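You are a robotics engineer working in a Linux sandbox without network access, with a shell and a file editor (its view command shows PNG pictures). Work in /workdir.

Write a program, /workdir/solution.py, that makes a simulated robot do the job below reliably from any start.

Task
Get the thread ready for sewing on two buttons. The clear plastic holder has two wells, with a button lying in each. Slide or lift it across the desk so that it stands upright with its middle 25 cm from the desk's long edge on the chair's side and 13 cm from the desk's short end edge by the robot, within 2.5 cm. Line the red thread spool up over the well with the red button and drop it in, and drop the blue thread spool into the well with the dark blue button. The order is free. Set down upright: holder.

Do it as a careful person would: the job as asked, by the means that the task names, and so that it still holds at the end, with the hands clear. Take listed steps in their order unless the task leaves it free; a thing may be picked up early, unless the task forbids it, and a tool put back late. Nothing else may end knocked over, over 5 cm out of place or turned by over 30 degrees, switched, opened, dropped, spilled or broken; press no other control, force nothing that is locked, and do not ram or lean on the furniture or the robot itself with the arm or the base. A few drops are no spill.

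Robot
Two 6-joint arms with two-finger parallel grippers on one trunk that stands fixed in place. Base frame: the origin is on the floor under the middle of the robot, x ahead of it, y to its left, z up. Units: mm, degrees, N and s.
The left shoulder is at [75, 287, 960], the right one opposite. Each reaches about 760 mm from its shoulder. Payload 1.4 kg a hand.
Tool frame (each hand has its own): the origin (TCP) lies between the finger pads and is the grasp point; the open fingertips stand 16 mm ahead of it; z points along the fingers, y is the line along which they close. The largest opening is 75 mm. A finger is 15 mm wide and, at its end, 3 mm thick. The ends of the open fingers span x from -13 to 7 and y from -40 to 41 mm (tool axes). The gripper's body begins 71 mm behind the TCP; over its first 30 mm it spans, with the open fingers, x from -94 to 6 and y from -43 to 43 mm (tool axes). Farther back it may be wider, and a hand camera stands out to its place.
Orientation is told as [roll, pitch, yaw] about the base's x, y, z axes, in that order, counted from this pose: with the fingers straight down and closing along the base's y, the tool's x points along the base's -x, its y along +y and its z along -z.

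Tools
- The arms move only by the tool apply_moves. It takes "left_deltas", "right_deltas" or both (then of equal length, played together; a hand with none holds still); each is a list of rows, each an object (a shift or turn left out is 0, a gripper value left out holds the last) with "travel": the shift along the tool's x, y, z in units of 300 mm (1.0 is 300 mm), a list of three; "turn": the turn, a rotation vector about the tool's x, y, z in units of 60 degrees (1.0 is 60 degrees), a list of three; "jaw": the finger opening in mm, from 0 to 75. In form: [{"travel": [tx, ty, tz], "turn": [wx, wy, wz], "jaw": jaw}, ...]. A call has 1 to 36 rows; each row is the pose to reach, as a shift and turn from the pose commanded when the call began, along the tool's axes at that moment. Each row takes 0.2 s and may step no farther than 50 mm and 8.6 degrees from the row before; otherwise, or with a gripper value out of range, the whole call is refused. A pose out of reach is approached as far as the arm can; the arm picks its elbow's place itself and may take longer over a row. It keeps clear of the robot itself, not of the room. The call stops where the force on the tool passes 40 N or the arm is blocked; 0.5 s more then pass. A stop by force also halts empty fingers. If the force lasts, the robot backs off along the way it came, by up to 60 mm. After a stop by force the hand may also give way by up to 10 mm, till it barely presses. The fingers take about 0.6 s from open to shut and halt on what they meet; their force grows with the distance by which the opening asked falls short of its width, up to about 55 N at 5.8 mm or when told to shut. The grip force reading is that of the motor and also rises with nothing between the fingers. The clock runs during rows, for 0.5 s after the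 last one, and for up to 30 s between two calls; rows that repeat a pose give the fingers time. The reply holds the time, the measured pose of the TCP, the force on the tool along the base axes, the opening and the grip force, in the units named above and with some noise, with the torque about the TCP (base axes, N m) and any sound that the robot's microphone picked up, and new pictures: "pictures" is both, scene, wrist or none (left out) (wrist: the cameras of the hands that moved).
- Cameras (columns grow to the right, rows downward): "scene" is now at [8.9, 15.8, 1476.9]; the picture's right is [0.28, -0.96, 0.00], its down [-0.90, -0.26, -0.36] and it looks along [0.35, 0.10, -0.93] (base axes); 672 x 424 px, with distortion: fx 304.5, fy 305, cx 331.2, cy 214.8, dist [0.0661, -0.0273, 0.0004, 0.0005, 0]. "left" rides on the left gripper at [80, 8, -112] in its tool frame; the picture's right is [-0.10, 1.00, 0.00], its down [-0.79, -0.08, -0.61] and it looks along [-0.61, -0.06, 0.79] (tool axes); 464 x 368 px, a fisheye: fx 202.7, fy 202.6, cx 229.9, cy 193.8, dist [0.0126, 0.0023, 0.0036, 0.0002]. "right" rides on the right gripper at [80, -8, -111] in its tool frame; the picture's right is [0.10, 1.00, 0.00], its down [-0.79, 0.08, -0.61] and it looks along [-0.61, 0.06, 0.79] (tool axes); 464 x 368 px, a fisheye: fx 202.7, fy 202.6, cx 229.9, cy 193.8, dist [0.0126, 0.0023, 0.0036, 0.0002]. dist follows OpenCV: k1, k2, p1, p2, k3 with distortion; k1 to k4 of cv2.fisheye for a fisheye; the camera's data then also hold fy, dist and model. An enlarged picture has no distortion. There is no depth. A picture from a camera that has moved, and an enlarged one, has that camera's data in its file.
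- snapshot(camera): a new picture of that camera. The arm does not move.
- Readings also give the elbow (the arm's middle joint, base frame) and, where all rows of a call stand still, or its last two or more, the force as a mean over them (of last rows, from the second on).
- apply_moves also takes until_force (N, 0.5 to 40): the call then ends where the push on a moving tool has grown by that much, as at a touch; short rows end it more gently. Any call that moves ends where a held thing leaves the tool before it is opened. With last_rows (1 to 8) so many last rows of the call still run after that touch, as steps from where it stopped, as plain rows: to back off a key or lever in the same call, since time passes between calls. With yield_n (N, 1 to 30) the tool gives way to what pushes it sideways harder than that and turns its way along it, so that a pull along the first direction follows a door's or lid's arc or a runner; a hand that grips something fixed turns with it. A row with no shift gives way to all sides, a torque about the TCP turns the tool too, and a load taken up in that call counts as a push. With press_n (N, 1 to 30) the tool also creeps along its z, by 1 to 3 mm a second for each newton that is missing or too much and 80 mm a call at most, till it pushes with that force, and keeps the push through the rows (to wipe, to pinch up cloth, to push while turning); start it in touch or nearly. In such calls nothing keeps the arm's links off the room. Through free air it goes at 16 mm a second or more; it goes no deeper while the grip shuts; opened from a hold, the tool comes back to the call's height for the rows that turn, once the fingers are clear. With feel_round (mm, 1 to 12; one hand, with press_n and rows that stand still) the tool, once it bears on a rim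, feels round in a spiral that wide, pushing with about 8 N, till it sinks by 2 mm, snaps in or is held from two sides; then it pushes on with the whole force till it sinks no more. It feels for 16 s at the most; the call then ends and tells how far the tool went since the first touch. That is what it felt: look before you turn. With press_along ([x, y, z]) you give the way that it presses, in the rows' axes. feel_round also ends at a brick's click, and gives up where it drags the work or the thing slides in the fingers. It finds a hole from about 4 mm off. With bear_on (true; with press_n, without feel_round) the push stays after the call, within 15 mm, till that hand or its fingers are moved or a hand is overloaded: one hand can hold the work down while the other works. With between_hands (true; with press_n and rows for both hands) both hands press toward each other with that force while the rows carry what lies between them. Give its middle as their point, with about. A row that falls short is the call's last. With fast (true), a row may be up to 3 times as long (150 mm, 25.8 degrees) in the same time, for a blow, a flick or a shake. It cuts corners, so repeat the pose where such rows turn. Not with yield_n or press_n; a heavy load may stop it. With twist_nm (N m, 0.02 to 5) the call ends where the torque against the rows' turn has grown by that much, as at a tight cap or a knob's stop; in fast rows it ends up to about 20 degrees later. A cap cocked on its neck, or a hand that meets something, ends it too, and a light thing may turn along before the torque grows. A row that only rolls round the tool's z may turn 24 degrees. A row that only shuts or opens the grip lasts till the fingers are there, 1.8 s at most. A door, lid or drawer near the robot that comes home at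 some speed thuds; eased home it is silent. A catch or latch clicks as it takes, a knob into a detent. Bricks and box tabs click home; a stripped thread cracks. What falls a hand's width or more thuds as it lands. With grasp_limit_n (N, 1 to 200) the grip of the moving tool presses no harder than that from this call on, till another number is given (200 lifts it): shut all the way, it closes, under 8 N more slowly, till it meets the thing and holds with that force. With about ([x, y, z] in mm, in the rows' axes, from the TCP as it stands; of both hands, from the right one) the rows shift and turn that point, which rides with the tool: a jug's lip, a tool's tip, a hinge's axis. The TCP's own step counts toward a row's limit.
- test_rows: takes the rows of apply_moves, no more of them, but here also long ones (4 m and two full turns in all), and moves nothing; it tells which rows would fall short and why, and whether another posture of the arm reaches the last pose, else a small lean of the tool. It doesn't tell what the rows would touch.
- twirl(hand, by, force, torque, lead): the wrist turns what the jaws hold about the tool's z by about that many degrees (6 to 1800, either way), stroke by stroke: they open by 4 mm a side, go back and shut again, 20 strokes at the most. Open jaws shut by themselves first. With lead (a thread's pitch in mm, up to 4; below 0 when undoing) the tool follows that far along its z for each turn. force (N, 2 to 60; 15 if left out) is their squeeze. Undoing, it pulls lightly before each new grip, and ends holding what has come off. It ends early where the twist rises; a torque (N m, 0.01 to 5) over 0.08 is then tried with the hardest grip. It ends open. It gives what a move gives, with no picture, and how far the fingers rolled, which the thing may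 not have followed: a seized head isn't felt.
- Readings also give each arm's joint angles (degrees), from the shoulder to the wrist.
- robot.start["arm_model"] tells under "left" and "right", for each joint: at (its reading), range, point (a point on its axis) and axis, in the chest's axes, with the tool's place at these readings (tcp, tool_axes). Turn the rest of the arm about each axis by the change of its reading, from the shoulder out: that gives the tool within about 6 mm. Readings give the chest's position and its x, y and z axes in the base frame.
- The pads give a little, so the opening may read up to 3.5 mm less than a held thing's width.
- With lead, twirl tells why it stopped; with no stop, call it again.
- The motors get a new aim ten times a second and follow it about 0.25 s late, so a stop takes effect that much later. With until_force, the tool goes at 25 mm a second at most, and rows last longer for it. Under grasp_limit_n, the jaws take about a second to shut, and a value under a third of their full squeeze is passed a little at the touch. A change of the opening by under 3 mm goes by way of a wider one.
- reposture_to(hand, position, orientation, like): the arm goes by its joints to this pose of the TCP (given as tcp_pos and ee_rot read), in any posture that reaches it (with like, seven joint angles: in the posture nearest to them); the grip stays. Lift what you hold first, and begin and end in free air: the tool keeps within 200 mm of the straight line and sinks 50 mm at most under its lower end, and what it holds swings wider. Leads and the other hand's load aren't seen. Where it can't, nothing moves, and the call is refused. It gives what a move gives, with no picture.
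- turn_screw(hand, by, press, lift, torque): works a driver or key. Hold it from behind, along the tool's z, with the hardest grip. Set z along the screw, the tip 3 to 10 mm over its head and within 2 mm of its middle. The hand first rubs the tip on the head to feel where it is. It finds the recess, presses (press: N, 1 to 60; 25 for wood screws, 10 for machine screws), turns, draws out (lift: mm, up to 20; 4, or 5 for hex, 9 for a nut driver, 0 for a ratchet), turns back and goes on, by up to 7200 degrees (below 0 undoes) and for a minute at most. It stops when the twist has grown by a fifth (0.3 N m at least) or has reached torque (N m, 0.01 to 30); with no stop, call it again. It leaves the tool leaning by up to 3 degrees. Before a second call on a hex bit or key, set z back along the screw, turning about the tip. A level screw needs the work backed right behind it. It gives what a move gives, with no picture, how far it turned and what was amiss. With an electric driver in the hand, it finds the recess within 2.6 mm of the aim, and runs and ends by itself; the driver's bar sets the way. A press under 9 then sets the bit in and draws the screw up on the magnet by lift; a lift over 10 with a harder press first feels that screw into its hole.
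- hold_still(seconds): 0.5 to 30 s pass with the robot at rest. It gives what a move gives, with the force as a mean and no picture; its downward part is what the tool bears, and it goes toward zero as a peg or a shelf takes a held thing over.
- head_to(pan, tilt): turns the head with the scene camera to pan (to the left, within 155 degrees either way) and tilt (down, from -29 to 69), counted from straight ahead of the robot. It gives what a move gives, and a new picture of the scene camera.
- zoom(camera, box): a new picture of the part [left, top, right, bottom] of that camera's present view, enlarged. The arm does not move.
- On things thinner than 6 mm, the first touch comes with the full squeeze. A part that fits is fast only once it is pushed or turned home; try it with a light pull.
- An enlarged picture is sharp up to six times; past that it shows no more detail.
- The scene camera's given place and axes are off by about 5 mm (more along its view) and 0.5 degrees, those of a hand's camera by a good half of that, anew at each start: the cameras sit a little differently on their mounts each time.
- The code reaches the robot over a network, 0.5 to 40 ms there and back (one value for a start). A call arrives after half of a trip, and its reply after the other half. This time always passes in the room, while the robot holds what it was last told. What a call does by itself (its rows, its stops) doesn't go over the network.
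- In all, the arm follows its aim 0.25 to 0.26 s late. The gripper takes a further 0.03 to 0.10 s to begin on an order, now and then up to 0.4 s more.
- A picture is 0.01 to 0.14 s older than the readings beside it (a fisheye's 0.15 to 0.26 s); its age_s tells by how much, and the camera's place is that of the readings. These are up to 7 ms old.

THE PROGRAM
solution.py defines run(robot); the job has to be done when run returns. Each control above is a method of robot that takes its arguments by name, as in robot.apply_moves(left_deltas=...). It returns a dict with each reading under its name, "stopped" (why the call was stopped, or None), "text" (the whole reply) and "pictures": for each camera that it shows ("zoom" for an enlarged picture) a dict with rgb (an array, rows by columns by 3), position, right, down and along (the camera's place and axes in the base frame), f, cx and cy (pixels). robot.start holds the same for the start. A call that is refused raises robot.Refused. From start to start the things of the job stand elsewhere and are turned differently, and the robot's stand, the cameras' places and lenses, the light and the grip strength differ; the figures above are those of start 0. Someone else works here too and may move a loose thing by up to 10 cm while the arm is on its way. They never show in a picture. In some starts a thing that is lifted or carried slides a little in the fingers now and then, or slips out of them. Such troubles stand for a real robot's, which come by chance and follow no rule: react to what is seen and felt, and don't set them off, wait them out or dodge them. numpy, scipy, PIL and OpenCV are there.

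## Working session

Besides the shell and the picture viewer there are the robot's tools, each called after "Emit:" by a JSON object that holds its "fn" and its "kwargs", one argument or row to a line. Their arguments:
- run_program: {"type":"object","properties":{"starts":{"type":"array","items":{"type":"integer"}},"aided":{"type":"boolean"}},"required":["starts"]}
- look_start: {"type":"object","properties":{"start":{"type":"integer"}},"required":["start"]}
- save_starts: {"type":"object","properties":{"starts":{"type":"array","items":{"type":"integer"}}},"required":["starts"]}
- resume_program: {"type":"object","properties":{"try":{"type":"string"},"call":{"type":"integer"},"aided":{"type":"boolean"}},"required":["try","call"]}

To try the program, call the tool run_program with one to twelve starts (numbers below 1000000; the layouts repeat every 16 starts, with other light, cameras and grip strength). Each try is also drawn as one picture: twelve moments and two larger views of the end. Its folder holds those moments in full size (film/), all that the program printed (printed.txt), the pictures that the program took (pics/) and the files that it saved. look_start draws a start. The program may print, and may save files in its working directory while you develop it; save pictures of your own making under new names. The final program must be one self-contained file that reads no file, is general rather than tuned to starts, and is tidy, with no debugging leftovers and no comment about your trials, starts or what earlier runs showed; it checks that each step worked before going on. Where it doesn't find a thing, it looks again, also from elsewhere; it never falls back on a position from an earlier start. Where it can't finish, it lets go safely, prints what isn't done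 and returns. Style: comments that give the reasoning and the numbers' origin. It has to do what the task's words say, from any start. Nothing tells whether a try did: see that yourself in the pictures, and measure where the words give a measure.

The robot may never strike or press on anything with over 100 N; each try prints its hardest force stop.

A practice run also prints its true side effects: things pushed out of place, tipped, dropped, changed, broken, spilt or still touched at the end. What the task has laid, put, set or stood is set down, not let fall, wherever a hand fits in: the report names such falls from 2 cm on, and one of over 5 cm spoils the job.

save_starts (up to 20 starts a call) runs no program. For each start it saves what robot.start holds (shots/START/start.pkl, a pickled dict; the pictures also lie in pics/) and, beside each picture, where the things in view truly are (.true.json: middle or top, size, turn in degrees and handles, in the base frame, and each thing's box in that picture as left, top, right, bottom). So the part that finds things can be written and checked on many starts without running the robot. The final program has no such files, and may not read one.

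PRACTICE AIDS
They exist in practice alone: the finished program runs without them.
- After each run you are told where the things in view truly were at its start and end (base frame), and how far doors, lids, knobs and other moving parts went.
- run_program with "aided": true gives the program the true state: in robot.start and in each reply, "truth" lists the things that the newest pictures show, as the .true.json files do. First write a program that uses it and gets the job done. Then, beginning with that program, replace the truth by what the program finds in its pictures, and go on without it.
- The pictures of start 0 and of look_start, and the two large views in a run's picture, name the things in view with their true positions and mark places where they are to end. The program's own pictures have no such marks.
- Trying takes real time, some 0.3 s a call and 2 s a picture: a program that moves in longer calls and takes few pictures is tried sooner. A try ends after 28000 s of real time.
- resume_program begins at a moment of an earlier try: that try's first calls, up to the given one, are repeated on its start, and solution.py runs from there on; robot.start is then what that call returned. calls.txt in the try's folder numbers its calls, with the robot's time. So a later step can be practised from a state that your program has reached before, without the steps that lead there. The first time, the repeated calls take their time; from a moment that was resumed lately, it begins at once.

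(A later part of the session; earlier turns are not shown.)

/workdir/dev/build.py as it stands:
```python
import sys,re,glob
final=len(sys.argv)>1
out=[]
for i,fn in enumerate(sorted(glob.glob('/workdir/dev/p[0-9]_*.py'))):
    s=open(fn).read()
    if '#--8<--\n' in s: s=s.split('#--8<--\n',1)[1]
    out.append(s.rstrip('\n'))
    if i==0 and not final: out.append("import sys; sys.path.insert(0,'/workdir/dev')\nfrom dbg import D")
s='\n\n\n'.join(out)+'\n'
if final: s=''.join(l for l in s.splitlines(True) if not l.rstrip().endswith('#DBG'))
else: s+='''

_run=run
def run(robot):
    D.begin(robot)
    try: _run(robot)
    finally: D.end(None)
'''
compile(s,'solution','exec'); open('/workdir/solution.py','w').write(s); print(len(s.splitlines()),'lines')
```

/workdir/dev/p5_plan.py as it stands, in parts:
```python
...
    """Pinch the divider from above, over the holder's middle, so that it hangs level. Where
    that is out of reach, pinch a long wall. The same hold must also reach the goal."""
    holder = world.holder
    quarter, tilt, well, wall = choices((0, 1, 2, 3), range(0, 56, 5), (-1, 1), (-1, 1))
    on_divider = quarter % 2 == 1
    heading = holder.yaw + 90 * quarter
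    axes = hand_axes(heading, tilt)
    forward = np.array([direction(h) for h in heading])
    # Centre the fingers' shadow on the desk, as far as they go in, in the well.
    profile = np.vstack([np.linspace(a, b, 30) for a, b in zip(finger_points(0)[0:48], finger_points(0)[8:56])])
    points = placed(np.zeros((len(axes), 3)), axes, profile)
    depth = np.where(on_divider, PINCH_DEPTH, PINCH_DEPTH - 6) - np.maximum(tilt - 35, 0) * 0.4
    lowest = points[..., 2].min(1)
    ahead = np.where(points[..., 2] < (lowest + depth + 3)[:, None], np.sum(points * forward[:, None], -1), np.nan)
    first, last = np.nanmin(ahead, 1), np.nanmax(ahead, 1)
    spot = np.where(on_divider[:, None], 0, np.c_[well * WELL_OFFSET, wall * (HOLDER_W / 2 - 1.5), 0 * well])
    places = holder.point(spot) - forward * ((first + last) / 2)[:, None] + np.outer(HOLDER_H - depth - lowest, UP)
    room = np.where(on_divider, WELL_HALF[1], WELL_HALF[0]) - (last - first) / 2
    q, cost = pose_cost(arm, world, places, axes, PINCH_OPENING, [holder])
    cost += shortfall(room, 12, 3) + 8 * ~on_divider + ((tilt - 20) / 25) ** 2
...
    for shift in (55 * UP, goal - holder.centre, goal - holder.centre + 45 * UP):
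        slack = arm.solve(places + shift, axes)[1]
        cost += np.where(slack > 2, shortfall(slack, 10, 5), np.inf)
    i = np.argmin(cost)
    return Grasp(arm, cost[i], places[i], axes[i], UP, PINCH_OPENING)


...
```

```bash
        if self.pose()[0][2] - now[2] < min(-9, 0.8 * (place[2] - now[2])):
            self.drag = max(-self.lag()[2], 0.0)

    def settle(self, place, axes, tolerance, pace=0.4, jaw=None):
        """In free air: the soft joints stop some mm short; ask for the rest till the readings agree."""
        for attempt in range(6):
            now, axes_now = self.pose()
            miss, twist = place - now, turn_of(axes @ axes_now.T)
            if np.linalg.norm(miss) < tolerance and np.linalg.norm(twist) < 1.5:
                return
            gain = 1.0 if attempt == 0 else 0.85
            self.move(now + gain * miss, turn(gain * twist) @ axes_now, pace, attempt == 0, jaw)
        if np.linalg.norm(place - self.pose()[0]) > 12:
            raise Trouble(f"the {self.side} hand doesn't get where it is sent")

    def lower(self, place, axes, back, stride=12.0, push=6.0):
        """Go down to a pose along -back, or till something bears the hand; tells whether it does.
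        Friction hides a light touch from the force reading, but the hand then falls behind its aim.
        The arm gives about 2 mm a newton, so a push of 6 mm more than the drag is some 3 N."""
        for attempt in range(16):
            height = (self.pose()[0] - place) @ back
            if height < 1.5:
                break
            step = min(height, stride)
            self.move(place + (height - step) * back, axes, 0.2, attempt == 0)
            sunk = height - (self.pose()[0] - place) @ back
            if sunk < 0.5 * step and -self.lag()[2] > self.drag + push:
                self.follow([self.aim[0] + (-self.lag()[2] - self.drag - 2) * UP], [self.aim[1]], 0.2)
                D.log("touch", self.side, "height", height - sunk)  #DBG
                return True
        return False

    def grip(self, opening, force=None):
        """Open or shut the fingers and give the opening that they reach."""
        options = {} if force is None else {"grasp_limit_n": force}
        self.link.call("apply_moves", **{f"{self.side}_deltas": [{"jaw": opening}] * 3}, **options)
        return self.reading("width")

    def outline(self):
        """Points on the fingers and on what they hold, in the tool frame."""
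        points = finger_points(self.reading("width"))
        return points if self.hold is None else np.vstack([points, self.hold.spool.hull()])

    def rise(self, level):
        """Straight up, as far as the arm can, till fingers and load are over this level."""
        place, axes = self.pose()
        height = level - (place + self.outline() @ axes.T)[:, 2].min()
        places = self.reachable(place + np.outer(np.arange(height, 5, -10), UP), axes)
        if len(places):
            self.settle(places[0], axes, 7.0, 0.5)

    def travel(self, goal, world, pace, jaw=None):
        """Go to these joint angles, leaning the shoulder back on the way as far as it takes to
        clear things. Near the two ends, what room there is there has to do."""
        t = np.linspace(0, 1, 61)[:, None]
        best = (-np.inf, None)
        for lean in (0, 4, 8, 12, 17, 23, 30, 40):
            q = self.joints() + t * (goal - self.joints())
            q[:, 1:2] -= lean * np.minimum(1, 4 * np.minimum(t, 1 - t))
            places, axes, joints = self.kinematics.forward(q)
            spare = 0.0 if world is None else self.room_to_spare(world, places, axes, joints)
            if spare > best[0] + 1:
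                best = (spare, places, axes)
            if spare > -2:
                break
        spare, places, axes = best
        D.log("travel", self.side, goal, "lean", lean, "spare", spare)  #DBG
        if spare < -12:
            raise Trouble(f"there is no free way for the {self.side} arm")
        self.follow(places[1:], axes[1:], pace, jaw)
        if np.linalg.norm(self.lag()) > 30:     # more than friction: the robot has cut the aim short
            self.aim = self.read_pose()

    def room_to_spare(self, world, places, axes, joints):
        """The least room over what is wanted along a way. Fingers and load also stay over the
        height of the holder's rim, since someone may have moved the holder meanwhile."""
        places, axes = places + self.error[3:], turn(self.error[:3]) @ axes
        points = placed(places, axes, self.outline())
        way = np.r_[0, np.cumsum(np.linalg.norm(np.diff(places, axis=0), axis=1))]
        spares = []
        for gaps in (np.minimum(world.gap(points).min(1), world.body_gap(places, axes, joints)),
                     points[..., 2].min(1) - RIM_Z + 10):
            wanted = np.minimum(CLEARANCE, np.minimum(gaps[0] + 0.15 * way, gaps[-1] + 0.15 * (way[-1] - way)))
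            spares.append((gaps - wanted).min())
        return min(spares[0], max(spares[1], -11))

    def travel_to(self, place, axes, world, pace=0.9, jaw=None):
        q, slack = self.solve(place[None], axes[None])
        if slack[0] < 0:
            raise Trouble(f"the place is out of the {self.side} arm's reach")
        self.rise(RIM_Z + CLEARANCE)
        self.travel(q[0], world, pace, jaw)

    def park(self, world, swing=25):
        """Hand up and drawn in at the robot's side, out of the head camera's view of the desk."""
        if self.parked != swing:
            self.rise(RIM_Z + CLEARANCE + 10)
            self.travel(np.array([-swing, 0, 90, 80, 90, -swing], float), world, 0.9)
            self.parked = swing

    def look(self):
        """A picture of the hand's camera, with the camera placed in the tool frame."""
        view = View(self.link.call("snapshot", camera=self.side)["pictures"][self.side])
        place, axes = self.read_pose()
        view, fingers = view.shifted(axes.T, -axes.T @ place), Fingers(self.reading("width"))
        if self.mount is None and self.reading("width") > 25 and self.hold is None:
            shift, agree, shown = fit_edges(lambda x: [(view.shifted(np.eye(3), x), fingers)],
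                                            np.zeros(3), [3, 3, 3], (9, 6, 4, 3))
            D.log("mount", shift, agree, shown)  #DBG
            self.mount = shift if agree[0] > 0.65 * shown[0] else None
        if self.mount is not None:
            view = view.shifted(np.eye(3), self.mount)
        view.hidden = fingers.cover(view)
        return view


class Hold:
    """A spool in the fingers, in the tool frame; its axis points to the end that sticks out."""

    def __init__(self, grasp, taken, width):
        place, axes = grasp.arm.pose()
        self.grasp = Grasp(grasp.arm, grasp.cost, place, axes, grasp.back, grasp.opening)
        self.taken, self.width = taken, width   # the spool as it lay on the desk, and the fingers' opening
        # Shutting has centred the spool and squared it to the pads.
        axis = axes.T @ taken.axis
        axis *= [0, 1, 0] if abs(axis[1]) > 0.7 else [1, 0, 1]
        self.first = Spool(taken.colour, axes.T @ (taken.centre - place) * [1, 0, 1], axis * np.sign(axis[2] + 1e-6))
        self.spool = self.first

    def lasts(self):
        return abs(self.grasp.arm.reading("width") - self.width) < 8

    def check(self, view):
        """Fit the spool anew, since it may slide and swing in the plane of the pads, and mask it."""
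        def build(x):
            first = self.first
            return [(view, Spool(first.colour, first.centre + x[:3], turn([0, x[3], 0]) @ first.axis, 1 + x[4] / 100))]

        last = np.r_[self.spool.centre - self.first.centre,
                     np.degrees(angle_about(np.array([0, 1, 0]), self.first.axis, self.spool.axis)), 0]
        fits = [fit_edges(build, last + step, [6, 1, 6, 10, 2], (12, 8, 5, 3, 3))
                for step in ([0] * 5, [0, 0, 0, 20, 0], [0, 0, 0, -20, 0], [8, 0, 5, 0, 0], [-8, 0, -5, 0, 0])]
        x, agree, shown = max(fits, key=lambda fit: fit[1][0] - abs(fit[0][3]) / 10)
        D.load(x, agree, shown, build(x))  #DBG
        if not self.lasts() or agree[0] < max(8, 0.5 * shown[0]):
            raise Trouble(f"the {self.first.colour} spool doesn't show between the fingers as it should")
        self.spool = build(x)[0][1]
        outline = cv2.convexHull(np.round(view.project(self.spool.hull())).astype(np.int32))
        cv2.fillPoly(view.hidden, [outline], 1.0)


# ---------------------------------------------------------------- where the hand truly is
def locate_hand(arm, world, target, view):
    """Fit the hand's pose so that desk edges, holder, buttons and spools lie where its camera
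    shows them. The target of the next step may lie some mm off its known place and is fitted too.
    Gives the target as now seen, the view in the base frame, and whether a thing is amiss in it."""
    groups = [[world.desk], *[[spool] for spool in world.spools.values()]]
    groups += [[world.holder, *world.buttons.values()]] if world.holder else []
    things = [(k, thing) for k, group in enumerate(groups) for thing in group]
    own = next(i for i, (_, thing) in enumerate(things) if thing is target)
    group_of = np.array([k for k, _ in things])
    # Each group has a shift, a turn and a size. The head camera places things within about
    # 1.5 mm of each other.
    sigma = np.tile([1.5, 1.5, 1.5, 2.5], (len(groups), 1))
    sigma[group_of[own], :3] = 4, 4, 2.5
    sigma[0, :3] = 1.5, 1.5, 0.3
    sigma = np.r_[arm.doubt(), sigma.ravel()]

    def camera(x):
        place, axes = arm.pose(x[:6])
        return view.shifted(axes, place)

    def build(x):
        seen = camera(x)
        return [(seen, thing.moved(x[6 + 4 * k:10 + 4 * k])) for k, thing in things]

    # Colour patches bring the guess within the few pixels from which edges can be followed.
    guess, matches = camera(np.zeros(6)), []
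    blobs = {colour: find_blobs(guess, colour) for colour in COLOURS}
    for k, thing in things:
        if isinstance(thing, (Spool, Button)) and guess.inside(guess.project(thing.centre), 0):
            low, high = (250, 1700) if isinstance(thing, Spool) else (40, 600)
            near = [(np.linalg.norm(b.uv - guess.project(thing.centre)), i) for i, b in enumerate(blobs[thing.colour])
                    if low < b.area(thing.centre) < high and sample(view.hidden, b.uv) < 0.5]
            if near and min(near)[0] < 50:      # 6 degrees and 10 mm at 150 mm make 35 px
                matches.append((k == group_of[own], thing.centre, blobs[thing.colour][min(near)[1]].uv))
    starts = [np.zeros(6)]
    for subset in (matches, [m for m in matches if m[0]], [m for m in matches if not m[0]]):
        if subset:
            points, pixels = np.array([m[1] for m in subset]), np.array([m[2] for m in subset])
            starts.append(least_squares(
                lambda x: np.r_[(camera(x).project(points) - pixels).ravel() / 3, x / sigma[:6]],
                np.zeros(6), loss="soft_l1").x)
    best = (-np.inf,)
    for start in starts[1:2] + starts[:1] + starts[2:]:
        x, agree, shown = fit_edges(build, np.r_[start, np.zeros(len(sigma) - 6)], sigma, (10, 7, 5, 3, 3))
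        scores = agree / np.maximum(shown, 1) * np.minimum(agree, 30)
        score = scores.sum() + scores[own] - np.sum((x / sigma) ** 2) / 3
        best = max(best, (score, x, agree, shown), key=lambda fit: fit[0])
        if np.all(agree >= 0.7 * shown) and agree[own] > 0.8 * shown[own] and np.all(np.abs(x) < 2.5 * sigma):
            break
    _, x, agree, shown = best
    D.fix(arm, x, agree, shown, build(x), group_of[own])  #DBG
    error = arm.error + x[:6]
    if agree[own] < max(14, 0.55 * shown[own]) or np.abs(error[:3]).max() > 12 or np.abs(error[3:]).max() > 30:
        raise Trouble("the hand's camera doesn't show the thing where it was")
    seen, step = camera(x), x[6 + 4 * group_of[own]:][:3]
    arm.error, arm.sighted = error, arm.read_pose()
    agree, shown = np.bincount(group_of, agree)[1:], np.bincount(group_of, shown)[1:]
    return target.moved(step), seen, bool(np.any((shown > 22) & (agree < 0.25 * shown)))
EOF
cat > p7_job.py <<'EOF'
from p6_arm import *
#--8<--
# ---------------------------------------------------------------- surveying the desk
class Head:
    def __init__(self, link):
        self.link, self.wide = link, None

    def aim(self, pan, tilt):
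        self.wide = View(self.link.call("head_to", pan=pan, tilt=tilt)["pictures"]["scene"])

    def zoom(self, points):
        """An enlarged picture that holds these points."""
        uv, size = self.wide.project(points), self.wide.size
        middle = (uv.min(0) + uv.max(0)) / 2
        half = size / 2 * np.clip((np.ptp(uv, axis=0) / size).max(), 1 / 5.5, 1)
        middle = np.clip(middle, half, size - half)
        box = [int(round(c)) for c in (*(middle - half), *(middle + half))]
        return View(self.link.call("zoom", camera="scene", box=box)["pictures"]["zoom"])

    def tiles(self, desk):
        """The work area in two overlapping pictures, enlarged about twice: its far and near part."""
        grid = desk.point(np.c_[tuple(choices(np.linspace(-20, WALL_U, 16), np.linspace(-20, MACHINE_V, 11)))])
        rows = self.wide.project(grid)[:, 1]
        middle, overlap = (rows.min() + rows.max()) / 2, 0.1 * np.ptp(rows)
        return [self.zoom(grid[rows < middle + overlap]), self.zoom(grid[rows > middle - overlap])]


def find_clutter(tiles, world):
    """Points on whatever else lies on the desk: places much darker in some colour than their surroundings."""
    uv = np.stack(np.meshgrid(np.arange(12, WALL_U, 2.0), np.arange(12, MACHINE_V, 2.0), indexing="ij"), -1)
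    points = world.desk.point(uv) + 5 * UP
    top = np.ones(uv.shape[:2] + (3,), np.float32)
    for view in tiles:
        pixels = view.project(points)
        shown = view.inside(pixels)
        top[shown] = np.stack([sample(view.tone[..., c], pixels[shown]) for c in range(3)], -1)
    top = np.clip(top * 170, 1, 255).astype(np.uint8)
    dark = ndimage.binary_opening((top / cv2.medianBlur(top, 41)).min(-1) < 0.66, np.ones((2, 2)))
    dark[1::2], dark[:, 1::2] = False, False
    points = points[dark]
    # Leave out the holder and the spools: all that the camera sees through or right beside them.
    # A spool stands up to 70 mm high in its well, that is 9 % of the way to the camera.
    sights = points[:, None] + (tiles[0].position - points)[:, None] * np.linspace(0, 0.09, 14)[:, None]
    own = [world.holder.gap(sights if world.loaded else sights[:, :1]).min(1) < 6]
    own += [spool.gap(sights).min(1) < 12 for spool in world.spools.values()]
    return points[~np.any(own, 0)]


def find_coloured(views, desk):
    """The best fitting spool and button of each colour in the work area, and all patches of their size."""
    spools, buttons, patches = {}, {}, []
    for view in views:
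        for blob in find_blobs(view, "red") + find_blobs(view, "blue"):
            centre = blob.place(DESK_Z + 15)
            area = blob.area(centre)
            if not (desk.in_work_area(centre, 5) and view.inside(blob.pixels, 3).all() and 60 < area < 2200):
                continue
            # A button shows up to 380 square mm; a lying spool 500 to 1300, a standing one from 150.
            fits = ([fit_button(blob)] if area < 430 else []) + ([fit_spool(blob)] if area > 150 else [])
            thing, support = fits[0] if fits[0][1] > 0.7 else max(fits, key=lambda fit: fit[1])
            D.log("blob", blob.colour, centre, round(area), type(thing).__name__, thing.centre, [f[1] for f in fits])  #DBG
            found = spools if isinstance(thing, Spool) else buttons
            found.setdefault(blob.colour, []).append((support, thing))
            patches.append(blob)
    spools, buttons = ({colour: [thing for support, thing in sorted(fits, key=lambda fit: -fit[0]) if support > 0.55]
                        for colour, fits in found.items()} for found in (spools, buttons))
    return spools, {colour: found[0] for colour, found in buttons.items() if found}, patches


def find_holder(closer, last, buttons, patches):
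    """The holder is too faint to search the whole desk for; it is sought round what lies in it.
    closer(points) gives a picture of a place. Gives the holder with the picture that shows it."""
    guesses = []
    if len(buttons) == 2:
        red, blue = buttons["red"].centre, buttons["blue"].centre
        yaw = np.degrees(np.arctan2(*(blue - red)[1::-1]))
        guesses.append([((red + blue) / 2, yaw + k, 19) for k in range(-39, 40, 3)])
    if last is not None:
        guesses.append([(last.centre, last.yaw + k, 16) for k in range(-12, 13, 3)])
    seeds = []
    for seed in [button.centre for button in buttons.values()] + [patch.place(DESK_Z + 25) for patch in patches]:
        if all(np.linalg.norm((seed - other)[:2]) > 15 for other in seeds):
            seeds.append(seed)
            guesses.append([(seed + WELL_OFFSET * direction(yaw), yaw, 19) for yaw in range(0, 360, 4)])
    for guess in guesses:
        corners = np.vstack([np.vstack(Holder(centre, yaw).corners()) for centre, yaw, _ in guess])
        view = closer(np.vstack([corners + [14, 14, 0], corners - [14, 14, 0]]))
        holder, support = search_holder(view, guess)
        D.log("holder search", holder.centre, holder.yaw, support)  #DBG
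        if support > 0.68:
            if last is not None:    # keep its two ends told apart as they were
                holder = Holder(holder.centre, last.yaw + wrap(holder.yaw - last.yaw, 180))
            return holder, view
    return None, None


def look_into_wells(world, view):
    """Note the buttons that lie open and the spools that are in the holder."""
    holder = world.holder
    for colour in COLOURS:
        inside = [blob for blob in find_blobs(view, colour) if holder.gap(blob.place(DESK_Z + 20)) < 0]
        area = sum(blob.area(holder.centre) for blob in inside)
        fits = [fit_button(blob) for blob in inside if blob.area(holder.centre) > 30]
        button, support = max(fits, key=lambda fit: fit[1], default=(None, 0))
        D.log("in holder", colour, round(area), support)  #DBG
        if support > 0.6 and area < 430:
            world.buttons[colour] = button
            side = int(np.sign(holder.local(button.centre)[0]))
            world.well_side = {c: side if c == colour else -side for c in COLOURS}
        # A spool that leans toward the camera shows little but its white end, yet hides its button.
        elif colour not in world.spools and area > (15 if colour in world.dropped else 430):
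            patch = max(inside, key=lambda blob: len(blob.pixels))
            world.loaded[colour] = int(np.sign(holder.local(patch.place(DESK_Z + 30))[0]))


def survey(world, views, closer, last_holder):
    """Add to the world what these pictures show of the holder, its contents and the spools."""
    spools, buttons, patches = find_coloured(views, world.desk)
    holder, view = find_holder(closer, world.holder or last_holder, buttons, patches)
    world.holder = world.holder or holder
    for colour, fits in spools.items():
        # A spool on the desk has its middle at least its radius away from the holder.
        fits = [spool for spool in fits if world.holder is None or world.holder.gap(spool.centre) > 6]
        if fits and colour not in world.loaded:
            world.spools.setdefault(colour, fits[0])
    if holder is not None:
        look_into_wells(world, view)
    D.view = view  #DBG


# ---------------------------------------------------------------- the job
GOAL_TOLERANCE = 13.0       # half of the 25 mm allowed; the other half is for the camera's error
HOLDER_GRIP_N, SPOOL_GRIP_N = 40, 35
DIRECT_COST = 9.0           # a dearer grasp is at the edge of reach or hemmed in: fetch the spool first
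HEAD_LOOKS = ((25, 0, 60), (55, 12, 64), (55, -14, 52))     # the arms' swing, the head's pan and tilt
HAND_LOOKS = {"left": (230, 270), "right": (400, 120)}      # u, v of the places that the hands look from


class Job:
    def __init__(self, robot):
        self.link = Link(robot)
        self.arms = [Arm(self.link, side) for side in ("left", "right")]
        self.head = Head(self.link)
        self.world = None
        self.alarms = 0
        self.fetches = {colour: 0 for colour in COLOURS}

    def carrier(self):
        return next((arm for arm in self.arms if arm.hold), None)

    # -- looking
    def look(self):
        """Survey the desk anew. While something is missing, look again: with the head turned and the
        arms swung farther aside, then with the hands' cameras from over the desk."""
        last, world = self.world, None
        for swing, pan, tilt in HEAD_LOOKS:
            for arm in self.arms:
                arm.park(last, swing)
            self.head.aim(pan, tilt)
            desk = last.desk if last else find_desk(self.head.wide)
            if desk is None:
                continue
            tiles = self.head.tiles(desk)
            step, _, _ = fit_edges(lambda x: [(view, desk.moved(x)) for view in tiles],
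                                   np.zeros(3), [9, 9, 2], (10, 7, 4, 3))
            self.world = world = World(desk.moved(step), last)
            survey(world, tiles, self.head.zoom, last and last.holder)
            if world.holder:
                world.clutter = find_clutter(tiles, world)
                last = world
            D.survey(world, tiles)  #DBG
            if world.complete():
                return
        if world is None:
            raise Trouble("the desk's corner isn't in sight")
        for arm in self.arms:
            place = world.desk.point(HAND_LOOKS[arm.side]) + 190 * UP
            heading = np.degrees(np.arctan2(*(place - arm.kinematics.points[0])[1::-1]))
            arm.travel_to(place, hand_axes(heading, -10), world, jaw=SPOOL_OPENING)
            view = locate_hand(arm, world, world.desk, arm.look())[1]
            arm.park(world)
            survey(world, [view], lambda points: view, last and last.holder)
            D.survey(world, [view])  #DBG
            if world.complete():
                return

    def look_for_holder(self, arm):
        """With a spool in hand: wait where it was taken, so that it stays over the desk, and find
        the holder with the head's camera."""
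        world, grasp = self.world, arm.hold.grasp
        places = arm.reachable(grasp.place + np.outer(range(140, 30, -10), UP), grasp.axes)
        arm.travel_to(places[0] if len(places) else grasp.place + 40 * UP, grasp.axes, world, 0.7)
        found = World(world.desk, world)
        self.head.aim(*HEAD_LOOKS[0][1:])
        survey(found, self.head.tiles(world.desk), self.head.zoom, world.holder)
        D.survey(found, [])  #DBG
        if found.holder:
            world.holder, world.buttons, world.well_side = found.holder, found.buttons, found.well_side
        return found.holder is not None

    def sight(self, arm, colour=None):
        """See where the hand is, and the spool of that colour or else the holder."""
        world, view = self.world, arm.look()
        if arm.hold:
            arm.hold.check(view)
        target = world.spools[colour] if colour else world.holder
        thing, _, amiss = locate_hand(arm, world, target, view)
        if colour:
            world.spools[colour] = thing
        else:
            world.buttons = {c: Button(c, thing.point(target.local(b.centre))) for c, b in world.buttons.items()}
            world.holder = thing
        # A thing may also just be hidden from this side, so that isn't believed for ever.
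        if amiss and not arm.hold and self.alarms < 3:
            self.alarms += 1
            raise Trouble("something isn't where it was")
        return thing.centre - target.centre

    def take_up_pose(self, grasp, heights, colour, replan):
        """Bring the open fingers down round a thing in stages. At each, see where hand and thing
        are and plan again; at the bottom, see that they are in place."""
        arm = grasp.arm
        for height in heights:
            # At the edge of its reach the arm has less room upward.
            places = arm.reachable(grasp.place + np.outer(np.arange(height, 25, -10), grasp.back), grasp.axes)
            if not len(places):
                raise Trouble("the hand can't get over the thing")
            place, axes = arm.pose()
            if np.linalg.norm((places[0] - place)[:2]) > 45 or np.linalg.norm(turn_of(grasp.axes @ axes.T)) > 25:
                arm.travel_to(places[0], grasp.axes, self.world, jaw=grasp.opening)
            arm.settle(places[0], grasp.axes, 3.0 if height == heights[-1] else 6.0, jaw=grasp.opening)
            self.sight(arm, colour)
            grasp = replan(grasp)
            D.grasp(grasp)  #DBG
            if not np.isfinite(grasp.cost):
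                raise Trouble("no grasp is left from here")
        height = (arm.pose()[0] - grasp.place) @ grasp.back
        arm.settle(grasp.place + height * grasp.back, grasp.axes, 2.5)
        for _ in range(2):
            touched = arm.lower(grasp.place, grasp.axes, grasp.back)
            grasp.place = grasp.place + self.sight(arm, colour)
            miss = grasp.place - arm.pose()[0]
            D.log("miss", miss, touched)  #DBG
            if np.linalg.norm(miss[:2]) < 4 and (touched or miss[2] > -3):
                break
            if not touched:
                arm.settle(at_height(grasp.place, arm.pose()[0][2] + 1), grasp.axes, 2.0, 0.2)
        if np.linalg.norm(miss[:2]) > 8 or miss[2] < -8:
            raise Trouble("the fingers don't get to their place")
        return grasp

    # -- the holder
    def holder_miss(self):
        return float(np.linalg.norm(self.world.holder.centre - self.world.goal()))

    def move_holder(self, grasp, path):
        world, arm, goal = self.world, grasp.arm, self.world.goal()
        self.take_up_pose(grasp, (85, 52), None, lambda last: plan_pinch(arm, world, goal, last))
        width = arm.grip(0, HOLDER_GRIP_N)
        D.log("pinch width", width, arm.reading("grip_force"))  #DBG
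        if not PINCH_WIDTHS[0] < width < PINCH_WIDTHS[1]:
            raise Trouble("the fingers didn't get hold of the holder")
        self.sight(arm)
        place, axes = arm.pose()
        here, hold = world.holder.centre, place - world.holder.centre
        # It is carried just clear of the desk: should it slip, it then only drops a centimetre.
        # With no way round the low things on the desk, it goes over them.
        lift = (12 if path else 30) * UP
        try:
            arm.settle(place + lift, axes, 4.0, 0.2)
            D.shot(self, arm)  #DBG
            for corner in path or [goal]:
                # In stretches, because the hand's height drifts by some mm as the arm folds.
                for stop in np.linspace(here, corner, int(np.linalg.norm(corner - here) / 70) + 2)[1:]:
                    arm.move(stop + hold + lift, axes, 0.25, False)
                    D.log("carry", arm.pose()[0] - stop - hold, arm.reading("width"), arm.reading("force"))  #DBG
                here = corner
            arm.settle(at_height(goal + hold, arm.pose()[0][2]), axes, 3.0, 0.2)
        finally:
            if arm.reading("width") > PINCH_WIDTHS[0]:
                arm.lower(at_height(arm.pose()[0], place[2] - 20), axes, UP, 5.0, 9.0)
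                world.holder = Holder(arm.pose()[0] - hold, world.holder.yaw)
            D.log("set down", arm.pose()[0] - goal - hold, arm.reading("width"))  #DBG
            D.shot(self, arm)  #DBG
            arm.grip(PINCH_OPENING)

    # -- the spools
    def pick_spool(self, grasp, colour, plan):
        world, arm = self.world, grasp.arm
        grasp = self.take_up_pose(grasp, (130, 70, 36), colour, lambda last: plan(arm, world, colour, last))
        width = arm.grip(0, SPOOL_GRIP_N)
        D.log("spool width", width, arm.reading("grip_force"))  #DBG
        if not grasp.opening - 26 < width < grasp.opening - 12:     # the opening was 18 mm over the spool's size
            raise Trouble(f"the fingers missed the {colour} spool")
        arm.hold = Hold(grasp, world.spools.pop(colour), width)
        arm.settle(arm.pose()[0] + 25 * grasp.back, arm.pose()[1], 6.0, 0.3)

    def put_down(self, spot):
        """Set the held spool down on the desk."""
        arm = spot.arm
        if not np.isfinite(spot.cost):
            spot = arm.hold.grasp
        places = arm.reachable(spot.place + np.outer(range(130, 20, -10), UP), spot.axes)
        arm.travel_to(places[0] if len(places) else spot.place + 30 * UP, spot.axes, self.world, 0.7)
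        arm.settle(spot.place + 25 * UP, spot.axes, 5.0)
        arm.lower(spot.place - 20 * UP, spot.axes, UP, 6.0)
        D.shot(self, arm)  #DBG
        arm.grip(spot.opening)
        arm.hold = None

    def fetch_spool(self, colour, to_beat):
        """Put a spool down at a place where its grasp will cost less than this, if there is one."""
        world = self.world
        grasp = min((plan_fetch_grasp(arm, world, colour) for arm in self.arms), key=lambda g: g.cost)
        if not np.isfinite(grasp.cost) or plan_spot(grasp, world.spools[colour], self.arms, world).cost >= to_beat:
            return False
        D.grasp(grasp)  #DBG
        self.pick_spool(grasp, colour, plan_fetch_grasp)
        self.fetches[colour] += 1
        self.put_down(plan_spot(grasp.arm.hold.grasp, grasp.arm.hold.taken, self.arms, world))
        return True

    def drop_in(self, arm):
        """Stand the held spool over its well, with its lower end in the mouth, and let go."""
        world, hold, colour = self.world, arm.hold, arm.hold.spool.colour
        hold.check(arm.look())
        release = plan_release(arm, world, colour, hold.spool.centre, hold.spool.axis, arm.joints())
        D.grasp(release)  #DBG
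        if not np.isfinite(release.cost):
            raise Trouble(f"the {colour} spool can't be stood over its well")
        axes = release.axes

        def place():
            return release_places(world, colour, axes[None], hold.spool.centre, hold.spool.axis)[0]

        over = arm.reachable(place() + np.outer(range(65, 30, -5), UP), axes)
        arm.travel_to(over[0] if len(over) else place() + 45 * UP, axes, world, 0.7)
        self.sight(arm)
        arm.settle(place() + 30 * UP, axes, 3.0, 0.3)
        self.sight(arm)
        arm.settle(place() + 26 * UP, axes, 2.5, 0.3)
        for _ in range(3):
            touched = arm.lower(place(), axes, UP, 9.0)
            self.sight(arm)
            miss = place() - arm.pose()[0]
            lean = np.degrees(np.arccos(-(arm.pose()[1] @ hold.spool.axis)[2]))
            D.log("release miss", miss, lean, touched)  #DBG
            if lean > 38 or miss[2] < -14:
                break
            if np.linalg.norm(miss[:2]) < 5:    # an upright spool has 11 mm to spare all round
                D.shot(self, arm)  #DBG
                arm.grip(DROP_OPENING)
                arm.hold = None
                world.dropped.add(colour)
                return
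            arm.settle(place() + 3 * UP, axes, 2.5, 0.2)
        raise Trouble(f"the {colour} spool doesn't line up with its well")

    def load_spool(self, colour, in_the_way):
        """Tells whether there was anything to be done with this spool."""
        grasp = min((plan_spool_grasp(arm, self.world, colour) for arm in self.arms), key=lambda g: g.cost)
        D.grasp(grasp)  #DBG
        if grasp.cost > DIRECT_COST and self.fetches[colour] < 2:
            if self.fetch_spool(colour, np.inf if in_the_way else min(grasp.cost - 3, 50)):
                return True
        if np.isfinite(grasp.cost):
            self.pick_spool(grasp, colour, plan_spool_grasp)
            self.drop_in(grasp.arm)
        return np.isfinite(grasp.cost)

    # -- the whole
    def step(self):
        """Look, and do the next thing that is to be done and can be; tells whether there was one."""
        arm = self.carrier()
        if arm:
            if arm.hold.tries < 2 and self.look_for_holder(arm):
                arm.hold.tries += 1
                self.drop_in(arm)
            else:
                self.put_down(plan_spot(arm.hold.grasp, arm.hold.taken, self.arms, self.world))
            return True
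        self.look()
        world = self.world
        if not (world.holder and world.well_side):
            raise Trouble("the holder isn't in sight")
        if self.holder_miss() > GOAL_TOLERANCE:
            goal = world.goal()
            path = plan_holder_path(world, goal)
            if path is None:    # first clear away a spool without which there is a way
                for colour in sorted(world.spools, key=lambda c: plan_holder_path(world.without(c), goal) is None):
                    if self.load_spool(colour, True):
                        return True
            grasp = min((plan_pinch(arm, world, goal) for arm in self.arms), key=lambda g: g.cost)
            D.grasp(grasp); D.log("path", path)  #DBG
            if np.isfinite(grasp.cost):
                self.move_holder(grasp, path)
                return True
        return any(self.load_spool(colour, False) for colour in list(world.spools))

    def free_hands(self):
        """After a trouble: open fingers that hold no spool, so that they come away from what they are in."""
        for arm in self.arms:
            if arm.hold and not arm.hold.lasts():
                arm.hold = None
            if not arm.hold and arm.reading("width") < PINCH_OPENING - 2:
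                arm.grip(PINCH_OPENING if arm.reading("width") < 15 else SPOOL_OPENING)

    def undone(self):
        world = self.world
        if world is None or world.holder is None:
            return ["the holder wasn't found"]
        left = [f"the {colour} spool isn't seen in the well with its button" for colour in COLOURS
                if world.loaded.get(colour, 0) != world.well_side.get(colour)]
        if self.holder_miss() > 22:
            left.append(f"the holder stands {self.holder_miss():.0f} mm from its place")
        return left

    def work(self):
        """Three steps do the job when all goes well; each is checked by the next one's look."""
        last_trouble = None
        for _ in range(16):
            try:
                self.free_hands()
                if not self.step():
                    break
            except Trouble as trouble:
                D.log("TROUBLE", trouble)  #DBG
                last_trouble = trouble
        else:
            self.give_up(last_trouble)
        undone = self.undone()
        print("Not done: " + "; ".join(undone) + "." if undone else "Done.")

    def give_up(self, reason):
        print(f"Giving up: {reason}.")
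        for _ in range(3):
            try:
                self.free_hands()
                if self.carrier():
                    self.put_down(self.carrier().hold.grasp)
                return self.look()
            except Trouble as trouble:
                print(f"While letting go: {trouble}.")


def run(robot):
    Job(robot).work()
EOF
python3 - <<'EOF'
def sub(fn,a,b,n=1):
    s=open(fn).read(); assert s.count(a)==n,(fn,a,s.count(a)); open(fn,'w').write(s.replace(a,b))
sub('p6_arm.py','''        self.spool = self.first

''','''        self.spool = self.first
        self.tries = 0      # how often it has been brought to its well again

''')
sub('p5_plan.py','''    def __init__(self, desk):
        self.desk = desk
''','''    def __init__(self, desk, last=None):
        self.desk = desk
''')
sub('p5_plan.py','''        self.well_side = {}     # colour -> -1 or 1 along the holder's x
''','')
sub('p5_plan.py','''        self.dropped = set()    # the colours that have been let go over their well
        self.clutter = np.zeros((0, 3))     # points on low things: bobbins, hoop, cord
''','''        self.well_side = last.well_side if last else {}     # colour -> -1 or 1 along the holder's x
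        self.dropped = last.dropped if last else set()      # the colours let go over their well
        self.clutter = last.clutter if last else np.zeros((0, 3))   # points on bobbins, hoop and cord

    def complete(self):
        return bool(self.holder and self.well_side) and len(self.spools) + len(self.loaded) == 2
''')
sub('p5_plan.py','''class Grasp:
''','''def change_cost(axes, last):
    """On the way down, keep to the grasp that was begun unless another is clearly better."""
    if last is None:
        return 0.0
    return np.minimum(np.linalg.norm(turn_of(axes @ last.axes.T), axis=-1) / 5, 10)


class Grasp:
''')
sub('p5_plan.py','def plan_pinch(arm, world, goal):','def plan_pinch(arm, world, goal, last=None):')
sub('p5_plan.py','''    cost += shortfall(room, 12, 3) + 8 * ~on_divider + ((tilt - 20) / 25) ** 2 + travel_cost(q, arm.joints())
''','''    cost += shortfall(room, 12, 3) + 8 * ~on_divider + ((tilt - 20) / 25) ** 2
    cost += travel_cost(q, arm.joints()) + change_cost(axes, last)
''')
sub('p5_plan.py','def plan_spool_grasp(arm, world, colour):','def plan_spool_grasp(arm, world, colour, last=None):')
sub('p5_plan.py','''    cost += own_cost + travel_cost(q, arm.joints())
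''','''    cost += own_cost + travel_cost(q, arm.joints()) + change_cost(axes, last)
''')
sub('p5_plan.py','def plan_fetch_grasp(arm, world, colour):','def plan_fetch_grasp(arm, world, colour, last=None):')
sub('p5_plan.py','''    spool, best = world.spools[colour], Grasp(arm)
''','''    spool, best = world.spools[colour], Grasp(arm)
    if spool.standing:
        return best
''')
sub('p5_plan.py','''        cost += (skew / 6) ** 2 + ((tilt - 15) / 25) ** 2 + travel_cost(q, arm.joints())
''','''        cost += (skew / 6) ** 2 + ((tilt - 15) / 25) ** 2 + travel_cost(q, arm.joints()) + change_cost(axes, last)
''')
sub('p5_plan.py','''PINCH_DEPTH = 36.0 ''','''PINCH_WIDTHS = (0.6, 8.0)   # what the fingers read on the 2 to 3 mm plastic
PINCH_DEPTH = 36.0 ''')
s=open('dbg.py').read()
i=s.index('    def fix('); j=s.index('    def grasp(')
s=s[:i]+'''    def moved(s,arm):
        s.states.append((s.n,arm.side,arm.lag(),arm.drag))
    def fix(s,arm,x,agree,shown,pairs,aim):
        e=arm.error+x[:6]
        s.log('fix',arm.side[0],e[:3],e[3:6],'tgt',x[6+4*aim:10+4*aim],' '.join('%s%d/%d'%(type(m).__name__[0],a,b) for (v,m),a,b in zip(pairs,agree,shown)))
        s.save('fix',overlay(pairs[0][0],[m for v,m in pairs],1))
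    def load(s,x,agree,shown,pairs):
        m=pairs[0][1]; s.log('load',x,'%d/%d'%(agree[0],shown[0]),m.centre,np.degrees(np.arctan2(m.axis[0],m.axis[2])))
        s.save('load',overlay(pairs[0][0],[m],2)[160:560,260:660])
    def survey(s,w,tiles):
        s.log('survey desk',w.desk.corner[:2],w.desk.yaw,'holder',w.holder and (w.desk.uv(w.holder.centre),w.holder.yaw),'red side',w.well_side.get('red'),'buttons',list(w.buttons),'loaded',w.loaded,'spools',[(c,w.desk.uv(p.centre),'st' if p.standing else p.yaw) for c,p in w.spools.items()],'clutter',len(w.clutter))
        ims=[]
        for v in tiles+([s.view] if s.view else []):
            im=overlay(v,[t for t in [w.desk,w.holder,*w.buttons.values(),*w.spools.values()] if t],1)
            for u in v.project(w.clutter): cv2.circle(im,(int(u[0]),int(u[1])),1,(255,0,255),-1)
            ims.append(cv2.resize(im,(672,424)))
        if s.view: ims.append(cv2.resize(s.view.rgb[...,::-1].astype(np.uint8),(672,424)))
        if ims: s.save('survey',grid(ims,2))
'''+s[j:]
s=s.replace("pickle.dump(s.replies,open('replies.pkl','wb'))","pickle.dump(s.replies,open('replies.pkl','wb')); pickle.dump(s.states,open('states.pkl','wb'))")
open('dbg.py','w').write(s)
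EOF
python3 build.py; python3 -c "import p7_job"; cat t9.py | head -40
```

```text
1673 lines
from p5_plan import *
import pickle,json,time
np.set_printoptions(precision=0,suppress=True,linewidth=200)
class A:
    def __init__(s,st,side): s.kinematics=Kinematics(st,side); s.side=side
    def solve(s,p,R): return s.kinematics.inverse(p,R)
    def joints(s): return np.array([-25,0,90,80,90,-25.])
def desc(g):
    if not np.isfinite(g.cost): return g.arm.side[0]+' --'
    a=Rotation.from_matrix(g.axes@TOOL_DOWN).as_euler('yxz',degrees=True); q,sl=g.arm.solve(g.place[None],g.axes[None])
    return f'{g.arm.side[0]} c{g.cost:.1f} h{a[2]:.0f} t{-a[0]:.0f} r{a[1]:.0f} s{sl[0]:.0f}'
def mkworld(i):
    T=json.load(open(f'../shots/{i}/pics/000_left.true.json'))['things']
    top=[t for t in T if t['name'].startswith('sewing desk')][0]['top']
    w=World(Desk(Desk(top,-45).point((-200,-251)),-45))
    w.holder=Holder(T[0]['centre'],-45); w.well_side={'red':-1,'blue':1}
    w.spools={c:Spool(c,at_height(w.desk.point((u,251)),750),direction(70)) for c,u in(('red',180),('blue',310))}
    return w
st=pickle.load(open('../shots/0/start.pkl','rb')); arms=[A(st,'left'),A(st,'right')]
if __name__=='__main__':
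  L=pickle.load(open('../runs/003_start0/log.pkl','rb'))
  for t,r in L[::9]:
    if 'left_tcp_pos' in r:
        q=np.array(r['left_joint angles'])[JOINTS][None]; p,R,_=arms[0].kinematics.forward(q); print(p[0]-r['left_tcp_pos'],np.abs(arms[0].solve(p,R)[0]-q).max().round(2))
  for i in range(16):
    w=mkworld(i); t=time.time()
    o=[desc(plan_pinch(a,w,w.goal())) for a in arms]
    w.holder=Holder(w.goal(),-45)
    if i in(0,2,3,6): o+=[c+' '+desc(plan_spool_grasp(a,w,c)) for c in COLOURS for a in arms]
    print(i,' | '.join(o),round(time.time()-t,1))
```

Emit:
{"fn": "run_program", "kwargs": {
  "starts": [0,2,7],
  "aided": true
}}

```text
start 0: the program crashed; ended at 10 s after 6 calls; force stops 0; side effects: none; picture: runs/007_start0/film.png
truly, at the start (base frame, mm): case holder middle [500.0, -86.0, 787.0], turned -45.0 degrees; sewing desk right end top [474.0, 163.0, 735.0], turned -45.0 degrees; thread spool middle [460.0, 177.0, 750.0], turned -60.0 degrees; case holder first cell top [479.0, -65.0, 739.0], turned -45.0 degrees; thread spool middle [552.0, 85.0, 750.0], turned -60.0 degrees; case holder second cell top [521.0, -106.0, 739.0], turned -45.0 degrees; coat button middle [479.0, -65.0, 741.0], turned -45.0 degrees
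truly, at the end (base frame, mm): case holder middle [500.0, -86.0, 787.0], turned -45.0 degrees; sewing desk right end top [474.0, 163.0, 735.0], turned -45.0 degrees; thread spool middle [460.0, 177.0, 750.0], turned -60.0 degrees; case holder first cell top [479.0, -65.0, 739.0], turned -45.0 degrees; thread spool middle [552.0, 85.0, 750.0], turned -60.0 degrees; case holder second cell top [521.0, -106.0, 739.0], turned -45.0 degrees; handwheel middle [653.0, 335.0, 957.0], turned to -0.0 degrees (shut 0.0, open 360.0); bobbin winder latch middle [672.0, 354.0, 1027.0], slid to 0.0 (shut 0.0, open 7.0); bobbin winder shaft middle [691.0, 373.0, 1023.0], turned to -0.0 degrees (shut 0.0, open 360.0); sewing machine power switch middle [641.0, 360.0, 821.0], slid to -0.0 (shut 0.0, open 10.0)
truly, parts that move: handwheel turns from 0 (shut) to 360 (open) degrees: -0 at the start, -0 to -0 on the way, -0 at the end; bobbin winder latch slides from 0 (shut) to 7 (open) mm: 0 at the start, 0 to 0 on the way, 0 at the end; sewing machine power switch slides from 0 (shut) to 10 (open) mm: -0 at the start, -0 to -0 on the way, -0 at the end; bobbin winder shaft turns from 0 (shut) to 360 (open) degrees: -0 at the start, -0 to -0 on the way, -0 at the end; dot stitch key slides from 0 (shut) to 2 (open) mm: -0 at the start, -0 to -0 on the way, -0 at the end; button stitch key slides from 0 (shut) to 2 (open) mm: -0 at the start, -0 to -0 on the way, -0 at the end; cross stitch key slides from 0 (shut) to 2 (open) mm: -0 at the start, -0 to -0 on the way, -0 at the end
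Traceback (most recent call last):
  File "solution.py", line 1672, in run
    try: _run(robot)
         ~~~~^^^^^^^
  File "solution.py", line 1666, in run
    Job(robot).work()
    ~~~~~~~~~~~~~~~^^
  File "solution.py", line 1643, in work
    if not self.step():
           ~~~~~~~~~^^
  File "solution.py", line 1612, in step
    grasp = min((plan_pinch(arm, world, goal) for arm in self.arms), key=lambda g: g.cost)
  File "solution.py", line 1612, in <genexpr>
    grasp = min((plan_pinch(arm, world, goal) for arm in self.arms), key=lambda g: g.cost)
                 ~~~~~~~~~~^^^^^^^^^^^^^^^^^^
  File "solution.py", line 755, in plan_pinch
    cost += travel_cost(q, arm.joints()) + change_cost(axes, last)
                                           ~~~~~~~~~~~^^^^^^^^^^^^
  File "solution.py", line 718, in change_cost
    return np.minimum(np.linalg.norm(turn_of(axes @ last.axes.T), axis=-1) / 5, 10)
                                                    ^^^^^^^^^
AttributeError: 'numpy.ndarray' object has no attribute 'axes'

start 2: the program crashed; ended at 10 s after 6 calls; force stops 0; side effects: none; picture: runs/007_start2/film.png
truly, at the start (base frame, mm): case holder middle [472.0, -67.0, 787.0], turned -45.0 degrees; sewing desk right end top [544.0, 163.0, 735.0], turned -45.0 degrees; thread spool middle [530.0, 177.0, 750.0], turned -60.0 degrees; case holder first cell top [451.0, -46.0, 739.0], turned -45.0 degrees; thread spool middle [622.0, 85.0, 750.0], turned -60.0 degrees; case holder second cell top [493.0, -88.0, 739.0], turned -45.0 degrees; coat button middle [451.0, -46.0, 741.0], turned -45.0 degrees
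truly, at the end (base frame, mm): case holder middle [472.0, -67.0, 787.0], turned -45.0 degrees; sewing desk right end top [544.0, 163.0, 735.0], turned -45.0 degrees; thread spool middle [530.0, 177.0, 750.0], turned -60.0 degrees; case holder first cell top [451.0, -46.0, 739.0], turned -45.0 degrees; thread spool middle [622.0, 85.0, 750.0], turned -60.0 degrees; case holder second cell top [493.0, -88.0, 739.0], turned -45.0 degrees; handwheel middle [724.0, 335.0, 957.0], turned to -0.0 degrees (shut 0.0, open 360.0)
truly, parts that move: handwheel turns from 0 (shut) to 360 (open) degrees: -0 at the start, -0 to -0 on the way, -0 at the end
Traceback (most recent call last):
  File "solution.py", line 1672, in run
    try: _run(robot)
         ~~~~^^^^^^^
  File "solution.py", line 1666, in run
    Job(robot).work()
    ~~~~~~~~~~~~~~~^^
  File "solution.py", line 1643, in work
    if not self.step():
           ~~~~~~~~~^^
  File "solution.py", line 1612, in step
    grasp = min((plan_pinch(arm, world, goal) for arm in self.arms), key=lambda g: g.cost)
  File "solution.py", line 1612, in <genexpr>
    grasp = min((plan_pinch(arm, world, goal) for arm in self.arms), key=lambda g: g.cost)
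                 ~~~~~~~~~~^^^^^^^^^^^^^^^^^^
  File "solution.py", line 755, in plan_pinch
    cost += travel_cost(q, arm.joints()) + change_cost(axes, last)
                                           ~~~~~~~~~~~^^^^^^^^^^^^
  File "solution.py", line 718, in change_cost
    return np.minimum(np.linalg.norm(turn_of(axes @ last.axes.T), axis=-1) / 5, 10)
                                                    ^^^^^^^^^
AttributeError: 'numpy.ndarray' object has no attribute 'axes'

start 7: the program crashed; ended at 11 s after 6 calls; force stops 0; side effects: none; picture: runs/007_start7/film.png
truly, at the start (base frame, mm): case holder middle [672.0, -18.0, 787.0], turned -45.0 degrees; sewing desk right end top [544.0, 163.0, 735.0], turned -45.0 degrees; thread spool middle [530.0, 177.0, 750.0], turned -60.0 degrees; case holder first cell top [651.0, 2.0, 739.0], turned -45.0 degrees; thread spool middle [622.0, 85.0, 750.0], turned -60.0 degrees; case holder second cell top [693.0, -39.0, 739.0], turned -45.0 degrees
truly, at the end (base frame, mm): case holder middle [672.0, -18.0, 787.0], turned -45.0 degrees; sewing desk right end top [544.0, 163.0, 735.0], turned -45.0 degrees; thread spool middle [530.0, 177.0, 750.0], turned -60.0 degrees; case holder first cell top [651.0, 2.0, 739.0], turned -45.0 degrees; thread spool middle [622.0, 85.0, 750.0], turned -60.0 degrees; case holder second cell top [693.0, -39.0, 739.0], turned -45.0 degrees; handwheel middle [724.0, 335.0, 957.0], turned to -0.0 degrees (shut 0.0, open 360.0)
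truly, parts that move: handwheel turns from 0 (shut) to 360 (open) degrees: -0 at the start, -0 to -0 on the way, -0 at the end
Traceback (most recent call last):
  File "solution.py", line 1672, in run
    try: _run(robot)
         ~~~~^^^^^^^
  File "solution.py", line 1666, in run
    Job(robot).work()
    ~~~~~~~~~~~~~~~^^
  File "solution.py", line 1643, in work
    if not self.step():
           ~~~~~~~~~^^
  File "solution.py", line 1612, in step
    grasp = min((plan_pinch(arm, world, goal) for arm in self.arms), key=lambda g: g.cost)
  File "solution.py", line 1612, in <genexpr>
    grasp = min((plan_pinch(arm, world, goal) for arm in self.arms), key=lambda g: g.cost)
                 ~~~~~~~~~~^^^^^^^^^^^^^^^^^^
  File "solution.py", line 755, in plan_pinch
    cost += travel_cost(q, arm.joints()) + change_cost(axes, last)
                                           ~~~~~~~~~~~^^^^^^^^^^^^
  File "solution.py", line 718, in change_cost
    return np.minimum(np.linalg.norm(turn_of(axes @ last.axes.T), axis=-1) / 5, 10)
                                                    ^^^^^^^^^
AttributeError: 'numpy.ndarray' object has no attribute 'axes'
```

```bash
cd /workdir/dev; python3 - <<'EOF'
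def sub(fn,a,b,n=1):
    s=open(fn).read(); assert s.count(a)==n,(fn,a,s.count(a)); open(fn,'w').write(s.replace(a,b))
sub('p5_plan.py','first, last = np.nanmin(ahead, 1), np.nanmax(ahead, 1)','rear, front = np.nanmin(ahead, 1), np.nanmax(ahead, 1)')
sub('p5_plan.py','((first + last) / 2)','((rear + front) / 2)')
sub('p5_plan.py','(last - first) / 2','(front - rear) / 2')
EOF
python3 build.py; python3 -m pyflakes ../solution.py 2>&1 | head; python3 t9.py | tail -16 | cut -c1-260
```

```text
1673 lines
python3.13: No module named pyflakes
0 l c8.7 h-45 t25 r0 s17 | r c0.3 h45 t20 r0 s38 | red l c1.4 h70 t-32 r0 s34 | red r -- | blue l c3.5 h78 t-24 r-4 s13 | blue r c15.2 h62 t32 r-4 s5 0.6
1 l c17.1 h-45 t55 r0 s18 | r c0.6 h45 t30 r0 s16 0.1
2 l c8.6 h-45 t20 r0 s21 | r c0.4 h45 t25 r0 s55 | red l c2.1 h70 t-24 r-4 s16 | red r -- | blue l c11.4 h86 t-24 r-16 s11 | blue r -- 0.5
3 l c14.3 h-45 t45 r0 s12 | r c0.2 h45 t20 r0 s44 | red l c1.5 h70 t-32 r0 s22 | red r -- | blue l c7.3 h86 t-32 r-8 s11 | blue r -- 0.5
4 l c11.3 h-45 t40 r0 s19 | r c2.4 h45 t40 r0 s19 0.1
5 l -- | r c1.1 h45 t35 r0 s20 0.2
6 l -- | r c8.1 h45 t50 r0 s11 | red l c2.2 h70 t-24 r-4 s15 | red r -- | blue l c16.5 h86 t-32 r-16 s4 | blue r -- 0.4
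7 l c15.0 h-45 t50 r-0 s14 | r c14.9 h45 t55 r0 s8 0.1
8 l -- | r c1.5 h45 t35 r0 s14 0.2
9 l c11.3 h-45 t40 r0 s18 | r c0.4 h45 t25 r0 s20 0.2
10 l c12.8 h-45 t45 r0 s17 | r c0.3 h45 t20 r0 s28 0.1
11 l c8.6 h-45 t20 r0 s30 | r c0.3 h45 t20 r0 s59 0.1
12 l c11.8 h-45 t40 r0 s14 | r c1.9 h45 t35 r0 s13 0.1
13 l -- | r c4.9 h45 t45 r0 s13 0.1
14 l c14.8 h-45 t50 r-0 s18 | r c1.1 h45 t35 r0 s21 0.1
15 l c0.5 h-135 t20 r0 s22 | r c0.4 h45 t20 r0 s63 0.2
```

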